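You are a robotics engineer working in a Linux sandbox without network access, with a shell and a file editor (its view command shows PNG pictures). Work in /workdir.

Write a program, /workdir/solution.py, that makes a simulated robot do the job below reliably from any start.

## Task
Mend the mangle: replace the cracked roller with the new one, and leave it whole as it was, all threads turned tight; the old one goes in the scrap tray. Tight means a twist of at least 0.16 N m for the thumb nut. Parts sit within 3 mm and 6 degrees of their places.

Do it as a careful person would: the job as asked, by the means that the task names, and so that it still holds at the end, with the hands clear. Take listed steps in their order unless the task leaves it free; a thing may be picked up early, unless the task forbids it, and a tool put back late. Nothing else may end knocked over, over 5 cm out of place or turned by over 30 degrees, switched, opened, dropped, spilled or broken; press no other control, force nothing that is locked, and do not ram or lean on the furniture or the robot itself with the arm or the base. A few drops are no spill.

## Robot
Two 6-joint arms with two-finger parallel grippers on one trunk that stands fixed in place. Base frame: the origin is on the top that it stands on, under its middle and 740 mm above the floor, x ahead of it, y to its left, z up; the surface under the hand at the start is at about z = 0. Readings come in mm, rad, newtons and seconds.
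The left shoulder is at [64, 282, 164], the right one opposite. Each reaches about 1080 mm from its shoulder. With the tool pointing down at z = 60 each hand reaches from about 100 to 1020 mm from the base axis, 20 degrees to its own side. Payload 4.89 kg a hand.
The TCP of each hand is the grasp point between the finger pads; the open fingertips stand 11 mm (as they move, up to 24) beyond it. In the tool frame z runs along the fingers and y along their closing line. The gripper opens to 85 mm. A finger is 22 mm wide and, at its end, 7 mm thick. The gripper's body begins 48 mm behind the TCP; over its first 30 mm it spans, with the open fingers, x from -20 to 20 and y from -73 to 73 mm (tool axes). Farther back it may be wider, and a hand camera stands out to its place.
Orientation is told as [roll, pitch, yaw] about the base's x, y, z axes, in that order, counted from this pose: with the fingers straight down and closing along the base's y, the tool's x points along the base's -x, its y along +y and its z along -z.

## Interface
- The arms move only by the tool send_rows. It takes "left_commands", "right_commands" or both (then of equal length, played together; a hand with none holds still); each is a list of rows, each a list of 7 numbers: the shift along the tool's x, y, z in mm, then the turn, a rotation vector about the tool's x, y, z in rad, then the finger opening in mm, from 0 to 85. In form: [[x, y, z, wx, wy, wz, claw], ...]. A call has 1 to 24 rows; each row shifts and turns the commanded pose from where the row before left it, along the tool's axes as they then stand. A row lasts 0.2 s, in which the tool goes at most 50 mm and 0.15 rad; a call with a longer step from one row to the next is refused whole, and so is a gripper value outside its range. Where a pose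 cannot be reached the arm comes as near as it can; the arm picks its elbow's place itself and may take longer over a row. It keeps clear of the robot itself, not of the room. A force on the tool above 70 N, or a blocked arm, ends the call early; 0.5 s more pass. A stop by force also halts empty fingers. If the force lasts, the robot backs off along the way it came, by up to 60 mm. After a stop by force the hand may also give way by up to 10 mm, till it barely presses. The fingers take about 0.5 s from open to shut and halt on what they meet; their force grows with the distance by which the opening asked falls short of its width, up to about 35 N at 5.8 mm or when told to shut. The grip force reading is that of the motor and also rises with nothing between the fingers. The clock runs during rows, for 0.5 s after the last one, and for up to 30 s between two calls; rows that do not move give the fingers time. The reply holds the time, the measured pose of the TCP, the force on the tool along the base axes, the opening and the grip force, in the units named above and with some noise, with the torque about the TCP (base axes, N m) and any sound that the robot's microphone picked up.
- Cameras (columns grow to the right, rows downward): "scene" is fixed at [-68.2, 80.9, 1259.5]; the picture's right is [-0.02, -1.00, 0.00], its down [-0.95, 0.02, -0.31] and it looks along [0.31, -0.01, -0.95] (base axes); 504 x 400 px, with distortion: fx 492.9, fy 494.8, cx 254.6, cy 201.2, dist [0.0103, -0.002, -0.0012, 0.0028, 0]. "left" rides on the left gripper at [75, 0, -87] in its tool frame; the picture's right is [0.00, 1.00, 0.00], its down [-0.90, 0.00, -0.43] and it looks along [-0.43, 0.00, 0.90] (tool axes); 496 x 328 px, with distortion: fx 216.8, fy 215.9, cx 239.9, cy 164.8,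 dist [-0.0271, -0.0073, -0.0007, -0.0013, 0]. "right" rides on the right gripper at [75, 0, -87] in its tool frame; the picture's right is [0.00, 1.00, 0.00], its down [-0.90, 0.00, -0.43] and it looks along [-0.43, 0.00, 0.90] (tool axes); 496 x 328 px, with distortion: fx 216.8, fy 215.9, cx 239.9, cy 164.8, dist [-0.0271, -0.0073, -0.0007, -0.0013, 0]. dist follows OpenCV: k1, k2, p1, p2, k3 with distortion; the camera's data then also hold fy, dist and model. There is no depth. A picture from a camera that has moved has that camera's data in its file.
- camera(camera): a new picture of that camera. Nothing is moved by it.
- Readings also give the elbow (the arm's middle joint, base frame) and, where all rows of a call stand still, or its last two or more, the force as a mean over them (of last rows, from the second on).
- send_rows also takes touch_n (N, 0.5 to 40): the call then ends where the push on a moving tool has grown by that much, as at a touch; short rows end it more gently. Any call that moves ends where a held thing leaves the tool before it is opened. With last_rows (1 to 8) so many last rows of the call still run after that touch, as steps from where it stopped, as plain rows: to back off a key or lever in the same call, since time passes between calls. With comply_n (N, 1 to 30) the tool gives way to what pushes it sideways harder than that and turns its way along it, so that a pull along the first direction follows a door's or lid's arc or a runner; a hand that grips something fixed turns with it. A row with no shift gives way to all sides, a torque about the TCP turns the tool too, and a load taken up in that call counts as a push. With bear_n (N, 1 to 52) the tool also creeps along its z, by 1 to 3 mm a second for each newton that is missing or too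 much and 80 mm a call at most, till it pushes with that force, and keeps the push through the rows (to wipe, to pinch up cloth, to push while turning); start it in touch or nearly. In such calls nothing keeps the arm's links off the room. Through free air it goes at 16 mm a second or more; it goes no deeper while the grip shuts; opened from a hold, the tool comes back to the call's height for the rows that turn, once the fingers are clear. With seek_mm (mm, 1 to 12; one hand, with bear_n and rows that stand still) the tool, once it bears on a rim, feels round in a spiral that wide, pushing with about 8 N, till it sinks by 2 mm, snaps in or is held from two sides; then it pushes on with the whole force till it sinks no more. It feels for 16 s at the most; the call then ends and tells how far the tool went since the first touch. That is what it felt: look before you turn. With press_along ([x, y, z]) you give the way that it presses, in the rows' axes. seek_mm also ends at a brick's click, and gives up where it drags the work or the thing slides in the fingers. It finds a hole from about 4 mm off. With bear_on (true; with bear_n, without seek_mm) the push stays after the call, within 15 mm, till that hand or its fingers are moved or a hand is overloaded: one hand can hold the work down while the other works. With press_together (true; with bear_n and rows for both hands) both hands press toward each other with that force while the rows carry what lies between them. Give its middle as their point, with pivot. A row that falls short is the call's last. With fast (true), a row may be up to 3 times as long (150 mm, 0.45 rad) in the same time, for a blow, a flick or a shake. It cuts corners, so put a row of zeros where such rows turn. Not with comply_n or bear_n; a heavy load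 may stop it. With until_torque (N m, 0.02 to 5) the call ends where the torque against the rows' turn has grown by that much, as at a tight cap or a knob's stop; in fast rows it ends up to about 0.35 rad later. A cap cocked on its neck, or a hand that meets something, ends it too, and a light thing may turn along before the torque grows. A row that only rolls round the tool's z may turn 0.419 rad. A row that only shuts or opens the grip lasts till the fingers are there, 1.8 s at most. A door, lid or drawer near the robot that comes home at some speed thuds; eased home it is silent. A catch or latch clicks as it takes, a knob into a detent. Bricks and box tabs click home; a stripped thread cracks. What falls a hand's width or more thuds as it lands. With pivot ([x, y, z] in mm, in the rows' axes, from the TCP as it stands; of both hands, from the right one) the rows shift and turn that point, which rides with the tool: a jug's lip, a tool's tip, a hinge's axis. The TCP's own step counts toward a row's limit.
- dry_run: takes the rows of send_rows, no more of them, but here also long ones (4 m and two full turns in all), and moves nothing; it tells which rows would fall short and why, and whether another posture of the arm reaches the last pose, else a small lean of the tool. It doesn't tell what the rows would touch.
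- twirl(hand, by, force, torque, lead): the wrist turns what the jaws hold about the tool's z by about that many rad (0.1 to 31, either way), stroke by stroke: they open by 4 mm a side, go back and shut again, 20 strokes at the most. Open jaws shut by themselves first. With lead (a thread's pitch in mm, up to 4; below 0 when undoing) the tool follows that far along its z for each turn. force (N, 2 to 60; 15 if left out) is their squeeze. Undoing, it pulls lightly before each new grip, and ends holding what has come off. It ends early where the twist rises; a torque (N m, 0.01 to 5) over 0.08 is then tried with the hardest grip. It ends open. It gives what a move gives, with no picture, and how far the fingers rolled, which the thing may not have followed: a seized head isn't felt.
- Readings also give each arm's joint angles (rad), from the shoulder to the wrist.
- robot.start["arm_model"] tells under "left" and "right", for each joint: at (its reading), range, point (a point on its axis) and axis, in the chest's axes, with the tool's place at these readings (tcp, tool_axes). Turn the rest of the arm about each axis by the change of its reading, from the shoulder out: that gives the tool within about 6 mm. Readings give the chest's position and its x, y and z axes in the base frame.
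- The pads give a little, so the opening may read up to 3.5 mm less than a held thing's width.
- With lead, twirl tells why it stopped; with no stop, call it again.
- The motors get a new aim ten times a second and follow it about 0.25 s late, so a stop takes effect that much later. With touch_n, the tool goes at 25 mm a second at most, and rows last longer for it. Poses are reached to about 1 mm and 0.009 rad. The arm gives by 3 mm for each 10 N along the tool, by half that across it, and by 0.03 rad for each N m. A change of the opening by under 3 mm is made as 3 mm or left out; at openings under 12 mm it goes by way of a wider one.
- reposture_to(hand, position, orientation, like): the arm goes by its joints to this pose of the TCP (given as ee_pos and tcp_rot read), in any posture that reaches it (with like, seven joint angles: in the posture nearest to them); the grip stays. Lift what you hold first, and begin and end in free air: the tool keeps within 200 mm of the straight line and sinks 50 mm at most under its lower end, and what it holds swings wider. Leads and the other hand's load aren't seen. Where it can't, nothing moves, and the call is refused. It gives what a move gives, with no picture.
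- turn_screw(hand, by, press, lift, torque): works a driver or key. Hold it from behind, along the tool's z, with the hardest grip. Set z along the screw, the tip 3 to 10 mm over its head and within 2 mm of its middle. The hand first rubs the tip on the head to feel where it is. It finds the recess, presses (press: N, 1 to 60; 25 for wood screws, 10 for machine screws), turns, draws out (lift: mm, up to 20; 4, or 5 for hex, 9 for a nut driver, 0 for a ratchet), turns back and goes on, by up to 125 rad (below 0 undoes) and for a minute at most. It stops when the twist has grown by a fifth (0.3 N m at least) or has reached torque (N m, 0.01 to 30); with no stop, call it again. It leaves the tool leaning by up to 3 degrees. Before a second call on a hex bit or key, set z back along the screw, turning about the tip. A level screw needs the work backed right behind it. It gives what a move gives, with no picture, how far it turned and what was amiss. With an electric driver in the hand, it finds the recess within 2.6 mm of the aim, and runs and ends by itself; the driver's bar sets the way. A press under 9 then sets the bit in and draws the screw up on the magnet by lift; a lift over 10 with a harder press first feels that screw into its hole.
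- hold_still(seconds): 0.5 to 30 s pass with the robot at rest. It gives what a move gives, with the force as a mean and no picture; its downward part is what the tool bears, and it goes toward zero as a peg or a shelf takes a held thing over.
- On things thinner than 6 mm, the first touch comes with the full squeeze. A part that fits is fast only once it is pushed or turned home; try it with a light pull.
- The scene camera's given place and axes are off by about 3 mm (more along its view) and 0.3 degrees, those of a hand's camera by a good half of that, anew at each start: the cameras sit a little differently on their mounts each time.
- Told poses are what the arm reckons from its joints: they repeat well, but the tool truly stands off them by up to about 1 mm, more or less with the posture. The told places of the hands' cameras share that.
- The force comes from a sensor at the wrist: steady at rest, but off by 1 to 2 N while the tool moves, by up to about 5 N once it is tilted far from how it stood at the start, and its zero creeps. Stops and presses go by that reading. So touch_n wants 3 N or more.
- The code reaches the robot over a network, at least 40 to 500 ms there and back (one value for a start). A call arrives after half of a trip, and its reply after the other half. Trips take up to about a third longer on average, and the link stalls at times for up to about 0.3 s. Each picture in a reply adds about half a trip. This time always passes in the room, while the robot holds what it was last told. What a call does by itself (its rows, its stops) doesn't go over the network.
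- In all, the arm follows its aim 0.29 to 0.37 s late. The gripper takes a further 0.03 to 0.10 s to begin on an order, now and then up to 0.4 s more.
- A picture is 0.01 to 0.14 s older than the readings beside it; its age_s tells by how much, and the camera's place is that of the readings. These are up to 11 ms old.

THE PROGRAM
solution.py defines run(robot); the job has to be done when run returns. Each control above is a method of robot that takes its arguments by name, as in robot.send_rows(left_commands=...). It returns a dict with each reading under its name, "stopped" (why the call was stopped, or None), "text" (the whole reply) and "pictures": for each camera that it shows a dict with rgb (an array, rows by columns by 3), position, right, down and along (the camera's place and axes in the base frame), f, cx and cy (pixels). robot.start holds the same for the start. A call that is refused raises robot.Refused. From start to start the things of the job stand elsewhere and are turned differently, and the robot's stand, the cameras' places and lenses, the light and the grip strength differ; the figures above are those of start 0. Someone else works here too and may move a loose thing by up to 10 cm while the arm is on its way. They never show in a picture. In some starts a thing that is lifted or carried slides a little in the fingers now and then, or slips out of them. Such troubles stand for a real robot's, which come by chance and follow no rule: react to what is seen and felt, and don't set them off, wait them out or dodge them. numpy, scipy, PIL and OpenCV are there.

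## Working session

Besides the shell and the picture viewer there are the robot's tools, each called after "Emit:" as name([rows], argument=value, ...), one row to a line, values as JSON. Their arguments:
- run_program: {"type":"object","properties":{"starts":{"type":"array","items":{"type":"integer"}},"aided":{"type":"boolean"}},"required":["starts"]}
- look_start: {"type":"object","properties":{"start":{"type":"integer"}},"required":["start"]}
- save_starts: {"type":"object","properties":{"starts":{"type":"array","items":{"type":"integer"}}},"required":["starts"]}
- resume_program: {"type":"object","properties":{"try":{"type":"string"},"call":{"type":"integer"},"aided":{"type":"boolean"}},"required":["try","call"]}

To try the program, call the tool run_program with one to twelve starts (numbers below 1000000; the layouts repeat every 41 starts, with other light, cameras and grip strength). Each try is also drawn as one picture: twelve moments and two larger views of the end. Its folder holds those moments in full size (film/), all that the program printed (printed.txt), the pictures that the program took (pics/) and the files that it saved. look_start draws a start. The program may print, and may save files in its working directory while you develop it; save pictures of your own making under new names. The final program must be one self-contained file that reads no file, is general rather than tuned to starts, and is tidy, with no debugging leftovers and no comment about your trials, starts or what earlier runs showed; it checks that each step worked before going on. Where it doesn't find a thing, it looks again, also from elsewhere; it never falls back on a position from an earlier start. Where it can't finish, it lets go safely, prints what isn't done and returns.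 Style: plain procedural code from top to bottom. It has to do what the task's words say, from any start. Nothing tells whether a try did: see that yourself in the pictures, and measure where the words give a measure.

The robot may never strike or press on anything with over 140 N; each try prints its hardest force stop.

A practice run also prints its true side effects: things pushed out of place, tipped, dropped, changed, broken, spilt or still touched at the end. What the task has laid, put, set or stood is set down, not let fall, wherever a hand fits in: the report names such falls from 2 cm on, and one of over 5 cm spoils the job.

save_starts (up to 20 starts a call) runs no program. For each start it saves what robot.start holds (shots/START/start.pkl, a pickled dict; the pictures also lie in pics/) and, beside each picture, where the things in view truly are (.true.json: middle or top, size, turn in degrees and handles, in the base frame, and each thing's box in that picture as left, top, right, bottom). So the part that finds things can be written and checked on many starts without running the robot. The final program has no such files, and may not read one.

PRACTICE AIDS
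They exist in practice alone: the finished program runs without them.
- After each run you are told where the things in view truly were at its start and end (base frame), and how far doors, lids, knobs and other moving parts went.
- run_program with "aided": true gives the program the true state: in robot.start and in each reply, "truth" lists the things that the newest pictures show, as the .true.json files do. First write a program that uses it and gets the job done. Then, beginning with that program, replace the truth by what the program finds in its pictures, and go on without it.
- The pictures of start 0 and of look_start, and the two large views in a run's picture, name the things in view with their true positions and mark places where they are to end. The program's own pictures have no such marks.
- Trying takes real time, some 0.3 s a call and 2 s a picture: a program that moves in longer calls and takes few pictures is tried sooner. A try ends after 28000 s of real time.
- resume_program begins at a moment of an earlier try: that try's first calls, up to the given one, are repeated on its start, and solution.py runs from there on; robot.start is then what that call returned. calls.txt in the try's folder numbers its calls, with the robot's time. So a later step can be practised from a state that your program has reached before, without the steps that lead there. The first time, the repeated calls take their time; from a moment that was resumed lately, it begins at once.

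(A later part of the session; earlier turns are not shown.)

```bash
cd /workdir; cut -c1-250 runs/017_start39/log.txt
```

```text
37   make_out p2 the mangle [297.   -9.2   6. ] yaw -91.2 up [0. 0. 1.] | no truth
37   make_out p2 the yoke [297.2  -1.8 201. ] yaw -89.7 up [0. 0. 1.] | err [ 0.2 -1.8  0. ] tyaw -90.0 tilt 2
45   make_out p3 the yoke [299.2   9.1 201. ] yaw -89.6 up [0. 0. 1.] | err [2.2 9.1 0. ] tyaw -90.0 tilt 2
59   rod p5 [ 297.5 -129.4  217. ] -> [ 298. -137.  217.]
74   rod p7 [297.5 144.6 217. ] -> [298.  136.6 217. ]
74   make_out p7 the scrap tray [ 320.1 -348.8   15. ] yaw 0.0 up [0. 0. 1.] | no truth
74   make_out p7 the new roller [247.9 137.1  21. ] yaw -170.7 up [0. 0. 1.] | err [  2.9  -0.9 -12. ] tyaw -171.0 tilt 8
74 survey [298.   -0.2   0. ] 0.0001 right table [[126.4144433599493, -792.1125372461854], [748.725039398941, 799.5077318407291]] crank [ 298.  -195.2   48. ] room [array([-15.,   0.,  60.]), array([-108.,    0.,  560.]), array([798.7,   0. , 500. ])
92   regrip 217.0 [-0.1  0.5  0. ] r [297.9, -137.2, 236.1] [0.002, 0.008, -2.398] F[0.3, -0.6, 0.3] T[-0.01, 0.01, -0.02] op 30.1 
105   regrip 218.2 [-0.5 -0.1 -0.2] r [298.1, -137.0, 236.9] [-0.004, -0.002, -2.4] F[-0.8, 0.2, 0.2] T[0.02, -0.13, -0.01] op 27.5 
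120   regrip 219.3 [ 0.1 -0.5 -0.4] r [298.3, -136.8, 238.2] [0.0, -0.003, -2.402] F[-0.6, 0.6, 0.3] T[0.1, 0.03, 0.01] op 29.4 
136   regrip 220.5 [-0.2 -0.6 -0.1] r [298.2, -136.9, 238.8] [-0.005, -0.004, -2.4] F[-0.5, -0.4, 0.4] T[0.1, -0.06, 0.0] op 29.1 
148   regrip 221.6 [-0.3 -0.2 -0.3] r [298.0, -137.0, 240.1] [0.002, 0.0, -2.393] F[-0.2, -0.6, -0.1] T[-0.01, -0.06, 0.02] op 28.8 
164   regrip 222.8 [-0.2 -0.5 -0.7] r [297.8, -137.0, 241.8] [0.004, 0.0, -2.398] F[-0.5, -0.2, -0.4] T[0.08, -0.07, 0.0] op 29.4 
176   regrip 223.9 [-0.2 -0.5 -0.3] r [297.7, -137.2, 242.5] [0.002, -0.002, -2.4] F[0.3, -0.8, -0.2] T[0.07, -0.12, 0.01] op 29.1 
184 == unscrewed the right nut
184 == bring the right nut table
184 plan the right nut table right [ 298.  -137.   243.5] [0. 0. 0.] jaw 45 off [ 0.   0.  18.5] way [[0.0, 0.0, 24.0]] 0.0s
200   take p7 True  r [298.7, -136.8, 267.4] [0.0, -0.004, 0.0] F[-0.4, -0.1, -1.4] T[0.03, -0.06, -0.01] op 28.2 
216   STOP {'touch_n': 5} stopped in row 12 (right hand): the force on the tool changed by as much as was asked; the r [409.5, -201.6, 26.8] [0.0, 0.007, -3.142] F[-0.2, -0.4, 0.8] T[0.05, -0.04, 0.03] op 28.2 
216   lay_down True [ 410.  -202.1    8. ] [-0.4  0.5  0. ]
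238   regrip 217.0 [-0.3 -0.4 -0.5] r [298.0, 137.0, 235.3] [-0.005, 0.005, -1.955] F[-2.4, 0.2, -0.1] T[0.02, -0.02, -0.03] op 27.5 
254   regrip 218.2 [-0.7 -0.5 -0.5] r [298.0, 136.6, 236.2] [-0.007, -0.002, -1.964] F[-2.1, 0.4, 0.1] T[0.08, -0.12, 0.02] op 29.4 
269   regrip 219.3 [-0.7 -0.3 -0.5] r [297.5, 136.5, 237.5] [0.004, 0.002, -1.961] F[-1.6, 0.0, -0.4] T[0.08, -0.11, 0.0] op 29.1 
284   regrip 220.5 [-0.5 -0.3 -0.5] r [297.6, 136.8, 239.2] [0.005, 0.003, -1.958] F[0.5, -0.7, -0.1] T[0.04, -0.15, 0.01] op 28.8 
296   regrip 221.6 [-0.5 -0.6 -0.6] r [298.0, 136.9, 240.2] [-0.002, 0.0, -1.953] F[-0.5, -0.6, -0.3] T[0.09, -0.05, 0.01] op 29.4 
312   regrip 222.8 [-0.7 -0.6 -0.7] r [298.0, 137.4, 241.9] [-0.002, 0.0, -1.951] F[-0.2, -0.6, 0.1] T[0.08, -0.16, -0.01] op 29.1 
324   regrip 223.9 [-0.7 -0.3 -0.7] r [297.6, 136.4, 242.2] [-0.002, 0.007, -1.953] F[-1.5, 0.3, -0.3] T[0.05, -0.07, 0.02] op 28.5 
332 == unscrewed the left nut
332 == bring the left nut table
332 plan the left nut table right [298.  136.6 243.5] [0. 0. 0.] jaw 45 off [ 0.   0.  18.5] way [[0.0, 0.0, 24.0]] 0.0s
354   take p7 True  r [297.4, 136.7, 267.5] [-0.002, 0.001, 0.005] F[-1.0, -0.3, -1.5] T[0.03, -0.15, -0.01] op 28.2 
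369   STOP {'touch_n': 5} stopped in row 13 (right hand): the force on the tool changed by as much as was asked; the r [439.5, -52.1, 26.9] [-0.005, 0.005, -3.14] F[-0.7, 0.4, 0.5] T[-0.01, -0.1, 0.02] op 28.2 
369   lay_down True [440.  -52.1   8. ] [-0.4  0.1  0. ]
372 == bring the yoke table
372 plan the yoke table right [298.   -0.2 218.8] [ 0.  0. 90.] jaw 48 off [ 0.   0.  17.8] way [[0.0, 0.0, 48.0]] 0.1s
392   take p7 True  r [297.4, -0.8, 267.0] [-0.002, -0.002, 1.571] F[-0.8, -0.3, -2.0] T[0.04, -0.11, 0.01] op 32.0 
405   STOP {'touch_n': 5} stopped in row 13 (right hand): the force on the tool changed by as much as was asked; the r [560.7, -201.9, 25.8] [-0.007, -0.002, 1.571] F[-0.5, -0.3, 0.5] T[0.01, -0.15, 0.03] op 32.0 
405   lay_down True [ 560.  -202.1    8. ] [0.8 0.2 0.5]
408 == bring the right block table
408 plan the right block table right [ 298.  -100.2  190.5] [  0.   0. -90.] jaw 48 off [ 0.   0.  24.5] way [[0.0, 0.0, 37.0]] 0.0s
431   take p7 True  r [297.6, -99.9, 228.2] [0.0, 0.0, -1.576] F[-0.6, -0.5, -0.8] T[0.07, -0.09, 0.0] op 32.0 
444   STOP {'touch_n': 5} stopped in row 13 (right hand): the force on the tool changed by as much as was asked; the r [650.4, -112.9, 53.0] [-0.002, 0.0, 0.001] F[-0.8, -0.2, 0.8] T[0.04, -0.07, 0.0] op 32.0 
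444   lay_down True [ 650.  -112.1   27. ] [ 0.4 -0.8  0.4]
447 == bring the left block table
447 plan the left block table right [298.   99.8 190.5] [ 0.  0. 90.] jaw 48 off [ 0.   0.  24.5] way [[0.0, 0.0, 37.0]] 0.1s
461   take p7 True  r [297.8, 100.0, 227.5] [0.002, 0.0, 1.571] F[-1.0, -0.1, -0.7] T[0.01, -0.15, -0.01] op 32.0 
474   STOP {'touch_n': 5} stopped in row 13 (right hand): the force on the tool changed by as much as was asked; the r [650.2, -202.0, 51.8] [0.004, -0.005, -0.007] F[-0.7, -0.5, 0.6] T[0.06, -0.12, 0.0] op 32.0 
474   lay_down True [ 650.  -202.1   27. ] [0.3 0.2 0. ]
477 == bring the cracked roller tray
486   make_out p8 the scrap tray [ 316.3 -345.    15. ] yaw 0.0 up [0. 0. 1.] | err [-1.7  0.   0. ] tyaw -90.0 tilt 0
486 plan the cracked roller tray right [298.   -0.2 138. ] [ 0.  0. 90.] jaw 58 off [0. 0. 8.] way [[0.0, 0.0, 57.0]] 0.0s
509   take p8 True  r [298.4, -0.6, 194.9] [0.002, -0.005, 1.572] F[-1.1, -0.6, -5.3] T[0.06, -0.18, -0.01] op 41.6 
521   STOP {'touch_n': 5} stopped in row 12 (right hand): the force on the tool changed by as much as was asked; the r [315.8, -345.4, 34.2] [-0.004, 0.002, 0.002] F[-0.6, -0.5, -4.2] T[0.05, -0.09, 0.01] op 41.6 
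521   lay_down True [ 316.3 -345.    25. ] [-0.5 -0.4  0.4]
532   make_out p9 the scrap tray [ 320.1 -345.    15. ] yaw 0.0 up [0. 0. 1.] | err [2.1 0.  0. ] tyaw -90.0 tilt 0
541   sight p10 the cracked roller [ 315.8 -345.4   10. ] -> [ 316.6 -351.    22.5] yaw -0.1 up [0. 0. 1.] | err [ 0.6  0.  -2.5] tyaw 180.0 tilt 18 0.3s
541 == bring the new roller seat
550   sight p11 the new roller [247.9 137.1  10. ] -> None {'name': 'new roller', 'centre': [245.0, 138.0, 33.0], 'size': [228.0, 42.0, 42.0], 'yaw': -171.0, 'tilt': 8, 'foot_top_z': [9.0, 56.0]} 0.2s
566   sight p13 the new roller [247.  140.6  10. ] -> [218.1 133.8  29.5] yaw -171.4 up [0. 0. 1.] | err [-26.9  -4.2  -3.5] tyaw -171.0 tilt 8 0.2s
573   sight p14 the new roller [218.1 133.8  29.5] -> [245.  138.1  30.4] yaw -171.4 up [0. 0. 1.] | err [ 0.   0.1 -2.6] tyaw -171.0 tilt 8 0.2s
579   sight p15 the new roller [245.  138.1  30.4] -> [212.4 133.   28.4] yaw -171.4 up [0. 0. 1.] | err [-32.6  -5.   -4.6] tyaw -171.0 tilt 8 0.2s
586   sight p16 the new roller [212.4 133.   28.4] -> [246.4 138.1  29. ] yaw -171.3 up [0. 0. 1.] | err [ 1.4  0.1 -4. ] tyaw -171.0 tilt 8 0.2s
586 plan the new roller seat right [231.1 138.9  41. ] [-22.9  -0.    8.7] jaw 58 off [-15.    1.8  12.3] way [[0.0, 0.0, 13.0], [0.0, 40.0, 13.0], [0.0, 40.0, 45.0]] 0.5s
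613   take p17 True [244.1 138.   32.7] yaw -171.3 up [0. 0. 1.] | err [-0.9  0.  -0.3] tyaw -171.0 tilt 8 r [228.4, 177.4, 88.9] [-0.398, 0.002, 0.148] F[-1.1, 0.1, -3.6] T[0.07, -0.08, 0.05] op 41.9 
624   hold p18 new roller [-15.    1.8  19.3] tilt [-0.   1.5  0.7] err [1.6 1.8 7.6]
632   STOP {'touch_n': 8} stopped in row 13 (right hand): the force on the tool changed by as much as was asked; the r [298.4, -16.4, 154.2] [0.0, -0.028, 1.561] F[-2.6, -0.1, -4.3] T[0.0, -0.12, 0.21] op 41.9 
632   hold p19 new roller [-15.    1.8  19. ] tilt [0.  1.2 0.9] err [2.1 2.3 7.4]
640   STOP {'bear_n': 10, 'seek_mm': 4} stopped in row 2 (right hand): it sank and bears again, or is held from two sides; the com r [297.5, -15.5, 141.3] [-0.002, -0.011, 1.553] F[-2.1, -1.1, 3.4] T[-0.23, -0.14, -0.02] op 41.9 
640    TEXT an, tilt: [-0.065, 1.122] / stopped in row 2 (right hand): it sank and bears again, or is held from two sides; the commanded pose is now the measured one
642   hold p20 new roller [-15.    1.8  18.7] tilt [-0.   2.   1.1] err [1.8 1.3 6.7]
650   STOP {'touch_n': 10} stopped in row 13 (right hand): the force on the tool changed by as much as was asked; the r [298.8, -16.8, 149.2] [0.0, -0.049, 1.559] F[-4.2, -2.6, -1.6] T[0.2, -0.12, 0.32] op 41.9 
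650   fit_in True [-0.8 -0.7  1.2]
654 == bring the right block seat
662   sight p21 the right block [ 650.4 -113.    10. ] -> [ 650.4 -113.    27. ] yaw 179.4 up [0. 0. 1.] | err [-0.6 -0.   0. ] tyaw 0.0 tilt 0 0.3s
662 plan the right block seat right [ 650.4 -113.    51.5] [ 0.   0.  -0.6] jaw 48 off [ 0.   0.  24.5] way [[0.0, 0.0, 45.0]] 0.0s
685   take p22 True [ 650.  -112.6   27. ] yaw -0.2 up [0. 0. 1.] | err [-1.   0.4  0. ] tyaw 0.0 tilt 0 r [649.9, -112.7, 97.3] [0.0, -0.002, -0.01] F[-1.1, -0.4, -0.9] T[0.04, -0.17, 0.0] op 32.0 
694   hold p23 block [-0.6 -0.  25.7] tilt [0. 0. 0.] err [-0.3  0.2  0. ]
699   STOP {'touch_n': 8} stopped in row 9 (right hand): the force on the tool changed by as much as was asked; the  r [298.6, -99.7, 190.6] [0.003, 0.003, -1.571] F[-1.2, -0.3, 0.8] T[0.04, -0.11, 0.02] op 32.0 
699   fit_in True [ 0.7 -0.1 -1.1]
702 == bring the left block seat
711   sight p24 the left block [ 650.3 -201.9   10. ] -> [ 649.7 -202.4   27. ] yaw -179.9 up [0. 0. 1.] | err [-0.3 -0.4  0. ] tyaw 180.0 tilt 0 0.3s
711 plan the left block seat right [ 649.7 -202.4   51.5] [0.  0.  0.1] jaw 48 off [ 0.   0.  24.5] way [[0.0, 0.0, 45.0]] 0.0s
731   take p25 True [ 649.3 -202.1   27. ] yaw -0.2 up [0. 0. 1.] | err [-0.7 -0.1  0. ] tyaw 180.0 tilt 0 r [648.8, -202.6, 97.0] [0.004, 0.003, 0.0] F[-0.8, -0.9, -0.3] T[0.11, -0.13, -0.01] op 32.0 
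741   hold p26 block [-1.1  0.  25.2] tilt [0. 0. 0.] err [-0.7  0.6  0.3]
748   STOP {'touch_n': 8} stopped in row 9 (right hand): the force on the tool changed by as much as was asked; the  r [298.1, 98.8, 190.3] [-0.004, 0.0, 1.571] F[-0.8, -0.3, 1.2] T[0.08, -0.13, 0.01] op 32.0 
748   fit_in True [ 0.2  0.1 -0.9]
751 == bring the yoke seat
758   sight p27 the yoke [ 560.8 -201.9   10. ] -> [ 561.1 -202.3    8.9] yaw 90.0 up [0. 0. 1.] | err [ 1.1 -0.3  0.9] tyaw -90.0 tilt 0 0.8s
758 plan the yoke seat right [ 561.1 -202.3   26.7] [ 0.  0. 90.] jaw 48 off [ 0.   0.  17.8] way [[0.0, 0.0, 45.0]] 0.0s
774   take p28 True [ 560.5 -202.     8.1] yaw 90.0 up [0. 0. 1.] | err [0.5 0.  0.1] tyaw -90.0 tilt 0 r [560.6, -202.3, 71.1] [0.006, 0.004, 1.571] F[-1.1, -0.6, -1.3] T[0.08, -0.17, -0.01] op 32.0 
782   hold p29 yoke [-0.   0.  16.9] tilt [ 0.  -0.3  0.1] err [ 0.7 -0.1 -0.6]
790   STOP {'touch_n': 8} stopped in row 11 (right hand): the force on the tool changed by as much as was asked; the r [297.7, 0.0, 218.8] [-0.002, 0.007, 1.571] F[-0.5, -1.0, -1.2] T[0.05, -0.1, -0.01] op 32.0 
790   fit_in True [-0.3  0.1  0.9]
793 == bring the right nut seat
801   sight p30 the right nut [ 409.6 -201.6   10. ] -> [ 410.  -201.5    8. ] yaw 47.3 up [0. 0. 1.] | err [-1.   0.5  0. ] tyaw -114.0 tilt 0 0.4s
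801 plan the right nut seat right [ 410.  -201.5   26.5] [  0.    0.  167.3] jaw 45 off [ 0.   0.  18.5] way [[0.0, 0.0, 45.0]] 0.0s
822   take p31 True [ 410.9 -201.4    8. ] yaw -132.7 up [0. 0. 1.] | err [-0.1  0.6  0. ] tyaw -114.0 tilt 0 r [410.9, -201.1, 71.7] [0.0, 0.0, 2.918] F[-0.8, -0.9, -0.9] T[0.1, -0.1, -0.01] op 29.1 
833   hold p32 nut [-0.1  0.  17.8] tilt [0. 0. 0.] err [ 0.4  0.5 -0.9]
840   STOP {'touch_n': 8} stopped in row 6 (right hand): the force on the tool changed by as much as was asked; the  r [297.7, -136.9, 243.2] [-0.003, -0.003, 0.003] F[-1.4, -0.6, 0.7] T[0.12, -0.18, 0.02] op 29.1 
840   fit_in True [-0.1  0.1  0.4]
860   regrip 225.0 [-0.8 -0.6  0.3] r [298.9, -136.9, 242.9] [-0.007, 0.002, -2.883] F[-1.4, 0.4, 0.8] T[0.05, -0.14, -0.09] op 28.2 
874   regrip 223.9 [-0.9 -0.8  0.3] r [298.0, -137.0, 241.6] [0.009, -0.002, -2.889] F[0.0, -3.0, 0.7] T[0.06, -0.09, 0.0] op 27.5 
888   regrip 222.8 [-0.6 -0.6 -0.2] r [298.0, -137.0, 241.8] [-0.005, 0.002, -2.88] F[-0.3, -1.5, 0.3] T[0.02, -0.1, -0.02] op 27.5 
903   regrip 221.7 [-1.  -0.6  0.1] r [298.3, -136.9, 239.8] [-0.002, -0.002, -2.881] F[-1.1, -0.5, 0.4] T[-0.04, -0.17, -0.01] op 27.5 
916   regrip 220.6 [-0.9 -0.7  0.3] r [297.9, -137.1, 239.1] [0.002, -0.004, -2.869] F[-0.8, -0.6, 0.2] T[0.09, -0.1, -0.03] op 27.5 
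930   regrip 219.5 [-0.7 -0.1  0.1] r [297.5, -137.1, 237.8] [0.0, 0.0, -2.883] F[-0.9, -1.0, 0.5] T[0.06, -0.16, 0.0] op 27.5 
942   regrip 218.4 [-0.5 -0.3  0.3] r [297.7, -137.0, 237.2] [-0.002, 0.0, -2.883] F[-0.6, -0.2, 0.6] T[0.04, -0.06, 0.01] op 27.5 
946   STOP {'until_torque': 0.15} stopped in row 15 (right hand): the torque grew by the amount asked; the commanded pose is r [297.9, -136.9, 236.4] [0.0, -0.001, -1.218] F[-1.6, 1.9, 0.0] T[0.04, -0.13, -0.24] op 27.5 
955   regrip 217.0 [-0.5 -0.5  0.1] r [298.1, -137.7, 236.3] [-0.002, 0.0, 1.93] F[1.3, 0.1, 0.7] T[0.1, -0.12, 0.02] op 27.5 
968   twist 0.55 r [298.0, -137.6, 236.3] [0.002, 0.004, 1.717] F[4.3, -0.4, 0.0] T[0.08, -0.07, 0.55] op 27.5 
971 the right nut is tight at 0.55 N m
971 == bring the left nut seat
980   sight p33 the left nut [439.6 -52.   10. ] -> [438.6 -51.8   8. ] yaw 21.5 up [0. 0. 1.] | err [-0.4  0.2  0. ] tyaw -111.0 tilt 0 0.3s
980 plan the left nut seat right [438.6 -51.8  26.5] [  0.    0.  171.5] jaw 45 off [ 0.   0.  18.5] way [[0.0, 0.0, 45.0]] 0.0s
1003   take p34 True [439.3 -51.6   8. ] yaw -158.5 up [0. 0. 1.] | err [0.3 0.4 0. ] tyaw -111.0 tilt 0 r [439.9, -51.9, 71.4] [0.003, -0.004, 2.995] F[-0.6, -0.5, -1.1] T[0.08, -0.08, -0.01] op 29.1 
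1014   hold p35 nut [-0.2 -0.  16.9] tilt [0. 0. 0.] err [ 0.6 -0.2 -1.6]
1021   STOP {'touch_n': 8} stopped in row 6 (right hand): the force on the tool changed by as much as was asked; the  r [297.2, 136.9, 243.3] [-0.001, -0.005, 0.002] F[-1.0, -0.5, 0.5] T[0.09, -0.13, 0.05] op 28.8 
1021   fit_in True [-0.5  0.2  1.4]
1041   regrip 225.0 [-0.5 -0.6 -0.1] r [298.3, 137.0, 243.0] [-0.003, -0.005, -2.442] F[-1.3, 0.8, 0.4] T[0.09, -0.03, 0.01] op 29.1 
1052   regrip 223.9 [-0.6 -0.5 -0. ] r [297.8, 136.7, 242.7] [-0.002, -0.003, -2.438] F[-0.9, 0.1, 0.2] T[0.08, -0.08, 0.01] op 29.1 
1064   regrip 222.8 [-0.8 -0.2 -0.1] r [298.0, 136.8, 241.2] [0.002, 0.0, -2.438] F[-1.1, -0.1, 0.3] T[0.03, -0.11, -0.01] op 29.1 
1078   regrip 221.7 [-0.9 -0.  -0.3] r [297.7, 137.1, 239.9] [0.009, 0.0, -2.442] F[-0.7, -0.3, 0.0] T[0.02, -0.13, 0.0] op 29.1 
1092   regrip 220.6 [-0.7 -0.4  0.1] r [298.6, 137.5, 238.9] [0.004, 0.002, -2.438] F[-0.6, 2.4, 0.2] T[0.13, -0.09, -0.03] op 28.2 
1106   regrip 219.5 [-0.7 -0.3  0. ] r [297.1, 136.2, 238.4] [-0.005, 0.005, -2.431] F[-1.4, 0.9, 0.4] T[0.08, -0.06, -0.03] op 28.2 
1119   regrip 218.4 [-0.5 -0.3  0.2] r [298.4, 137.4, 237.4] [0.002, -0.002, -2.431] F[-1.2, 0.7, 0.4] T[0.04, -0.04, 0.01] op 27.5 
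1122   STOP {'until_torque': 0.15} stopped in row 14 (right hand): the torque grew by the amount asked; the commanded pose is r [297.8, 137.2, 236.4] [0.0, -0.002, -0.515] F[0.0, -0.9, 0.0] T[-0.05, -0.1, -0.24] op 27.5 
1131   regrip 217.0 [-0.9 -0.1 -0.1] r [298.8, 136.5, 235.2] [0.0, -0.002, 2.641] F[-0.0, 1.5, 0.0] T[0.07, -0.14, -0.02] op 28.2 
1143   twist 0.55 r [298.6, 136.4, 235.2] [-0.002, 0.0, 2.452] F[-0.5, 0.4, 0.1] T[-0.06, -0.08, 0.55] op 27.5 
1146 the left nut is tight at 0.55 N m
1159 The mangle is mended.
```

```bash
cd /workdir; cut -c1-270 runs/017_start0/log.txt | grep -v regrip | head -90
```

```text
38   make_out p2 the mangle [271.3   9.2   6. ] yaw 110.4 up [0. 0. 1.] | no truth
38   make_out p2 the yoke [297.9  49.6 201. ] yaw 88.4 up [0. 0. 1.] | err [ 0.9 -0.4  0. ] tyaw -90.0 tilt 2
46   make_out p3 the yoke [297.6  55.5 201. ] yaw -90.0 up [0. 0. 1.] | err [0.6 5.5 0. ] tyaw -90.0 tilt 2
59   rod p5 [296.1 -78.4 217. ] -> [297.9 -87.3 217. ]
72   rod p7 [296.4 195.6 217. ] -> [298.1 186.6 217. ]
72   make_out p7 the scrap tray [ 317.5 -297.1   15. ] yaw 178.4 up [0. 0. 1.] | no truth
72   make_out p7 the new roller [225.1 234.6  21. ] yaw -156.9 up [0. 0. 1.] | err [-1.9 -2.4  0. ] tyaw 23.0 tilt 0
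72 survey [298.   49.6   0. ] -0.0005 right table [[128.649522496722, -742.749512697762], [748.5402760055097, 845.2996643293712]] crank [ 297.9 -145.4   48. ] room [array([-15.,   0.,  60.]), array([-108.,    0.,  560.]), array([798.5,   0. , 500. ]), array([496.6, 449.
185 == unscrewed the right nut
185 == bring the right nut table
185 plan the right nut table right [297.9 -87.3 243.5] [ 0.  0. -0.] jaw 45 off [ 0.   0.  18.5] way [[0.0, 0.0, 24.0]] 0.0s
201 DROPPED the right nut r [298.1, -87.0, 268.3] [-0.002, 0.007, -0.002] F[-0.2, -0.5, -0.3] T[0.09, -0.03, 0.01] op 0.0 
208 plan the right nut table right [297.9 -87.3 243.5] [ 0.  0. -0.] jaw 45 off [ 0.   0.  18.5] way [[0.0, 0.0, 24.0]] 0.0s
219   take p7 True  r [297.8, -87.8, 267.4] [0.0, -0.004, -0.002] F[0.0, -0.2, -0.6] T[0.05, -0.01, 0.0] op 30.0 
221 DROPPED the right nut r [297.7, -88.0, 289.8] [0.0, -0.004, -0.002] F[0.4, -0.4, -0.1] T[0.07, 0.06, 0.01] op 0.0 heard: thud
228 plan the right nut table right [297.9 -87.3 243.5] [ 0.  0. -0.] jaw 45 off [ 0.   0.  18.5] way [[0.0, 0.0, 24.0]] 0.0s
241   take p7 False  r [297.7, -87.4, 288.3] [0.002, -0.003, -0.002] F[0.2, 0.2, -0.1] T[-0.03, 0.02, 0.01] op 45.1 
241 plan the right nut table right [297.9 -87.3 243.5] [  0.   0. -30.] jaw 45 off [ 0.   0.  18.5] way [[0.0, 0.0, 24.0]] 0.0s
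256   take p7 False  r [297.9, -87.5, 288.4] [0.003, 0.004, -0.52] F[0.3, -0.4, -0.5] T[0.07, 0.04, 0.01] op 45.1 
263   sight p8 the right nut [297.9 -87.3  10. ] -> None {'name': 'thumb nut', 'centre': [396.0, -238.0, 14.0], 'size': [30.0, 30.0, 16.0], 'yaw': 140.0, 'tilt': 90, 'foot_top_z': [-6.0, 33.0]} 0.3s
276   sight p10 the right nut [ 396.7 -242.6   10. ] -> None {'name': 'thumb nut', 'centre': [396.0, -238.0, 14.0], 'size': [30.0, 30.0, 16.0], 'yaw': 140.0, 'tilt': 90, 'foot_top_z': [-6.0, 33.0]} 0.3s
280   sight p11 the right nut [ 401.2 -242.1   10. ] -> None {'name': 'thumb nut', 'centre': [396.0, -238.0, 14.0], 'size': [30.0, 30.0, 16.0], 'yaw': 140.0, 'tilt': 90, 'foot_top_z': [-6.0, 33.0]} 0.3s
324   sight p17 the right nut [ 466.  -278.7   10. ] -> None {'name': 'thumb nut', 'centre': [396.0, -238.0, 14.0], 'size': [30.0, 30.0, 16.0], 'yaw': 140.0, 'tilt': 90, 'foot_top_z': [-6.0, 33.0]} 0.3s
379   route right [ 230.1 -640.3  400.1] [ 172.4 -147.7  200. ] [array([ 230.1, -640.3,  400.1]), array([ 330.2, -384.9,  296.3]), array([ 172.4, -147.7,  200. ])] 0.2s
389   sight p22 the right nut [ 172.4 -147.7   10. ] -> None {'name': 'thumb nut', 'centre': [396.0, -238.0, 14.0], 'size': [30.0, 30.0, 16.0], 'yaw': 140.0, 'tilt': 90, 'foot_top_z': [-6.0, 33.0]} 0.1s
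395   sight p23 the right nut [ 182.5 -144.4   10. ] -> None {'name': 'thumb nut', 'centre': [396.0, -238.0, 14.0], 'size': [30.0, 30.0, 16.0], 'yaw': 140.0, 'tilt': 90, 'foot_top_z': [-6.0, 33.0]} 0.1s
401   sight p24 the right nut [ 157.4 -146.6   10. ] -> None {'name': 'thumb nut', 'centre': [396.0, -238.0, 14.0], 'size': [30.0, 30.0, 16.0], 'yaw': 140.0, 'tilt': 90, 'foot_top_z': [-6.0, 33.0]} 0.1s
464   sight p28 the right nut [126.3 227.   10. ] -> None {'name': 'thumb nut', 'centre': [298.0, 187.0, 217.0], 'size': [30.0, 30.0, 16.0], 'yaw': -90.0, 'tilt': 0, 'foot_top_z': [209.0, 225.0]} 0.1s
511   sight p30 the right nut [259.2 369.8  10. ] -> None {'name': 'thumb nut', 'centre': [298.0, 187.0, 217.0], 'size': [30.0, 30.0, 16.0], 'yaw': -90.0, 'tilt': 0, 'foot_top_z': [209.0, 225.0]} 0.1s
576   route right [ 229.6 -321.   399.9] [-126.7 -365.8  200. ] None 0.1s
576   route right [ 229.6 -321.   399.9] [-106.2 -316.3  200. ] None 0.2s
576   route right [ 229.6 -321.   399.9] [-196.7 -365.8  200. ] None 0.2s
576   route right [ 229.6 -321.   399.9] [-126.7 -365.8  270. ] None 0.1s
576   route right [ 229.6 -321.   399.9] [-155.7 -464.8  200. ] None 0.2s
576   route right [ 229.6 -321.   399.9] [-155.6 -266.8  200. ] None 0.3s
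576   route right [ 229.6 -321.   399.9] [-106.2 -316.3  270. ] None 0.1s
576   route right [ 229.6 -321.   399.9] [-196.7 -365.8  270. ] None 0.2s
576   route right [ 229.6 -321.   399.9] [-126.7 -365.8  350. ] None 0.1s
576   route right [ 229.6 -321.   399.9] [-155.7 -464.8  270. ] None 0.2s
576   route right [ 229.6 -321.   399.9] [-155.6 -266.8  270. ] None 0.2s
576   route right [ 229.6 -321.   399.9] [-106.2 -316.3  350. ] None 0.1s
576   route right [ 229.6 -321.   399.9] [-196.7 -365.8  350. ] None 0.1s
576   route right [ 229.6 -321.   399.9] [-155.7 -464.8  350. ] None 0.2s
576   route right [ 229.6 -321.   399.9] [-155.6 -266.8  350. ] None 0.2s
576   route right [ 229.6 -321.   399.9] [-103.2 -298.1  200. ] None 0.2s
576   route right [ 229.6 -321.   399.9] [ -33.2 -228.1  200. ] [array([ 229.6, -321. ,  399.9]), array([ 228.2, -274.6,  312.4]), array([ -33.2, -228.1,  225. ])] 0.2s
590   sight p35 the right nut [ -33.2 -298.1   10. ] -> None {'name': 'thumb nut', 'centre': [396.0, -238.0, 14.0], 'size': [30.0, 30.0, 16.0], 'yaw': 140.0, 'tilt': 90, 'foot_top_z': [-6.0, 33.0]} 0.1s
599   sight p36 the right nut [ -60.7 -365.4   10. ] -> None {'name': 'thumb nut', 'centre': [396.0, -238.0, 14.0], 'size': [30.0, 30.0, 16.0], 'yaw': 140.0, 'tilt': 90, 'foot_top_z': [-6.0, 33.0]} 0.2s
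599   route right [-130.2 -366.5  200. ] [ 430. -320.  400.] None 0.3s
599   route right [-130.2 -366.5  200. ] [600.   0. 400.] None 0.6s
599   route right [-130.2 -366.5  200. ] [ 320. -260.  480.] None 0.3s
599 Stopped: the right hand cannot get clear. Not done: the right nut (table), the left nut (unscrewed), the left nut (table), the yoke (table), the right block (table), the left block (table), the cracked roller (tray), the new roller (seat), the right block (seat), th
```

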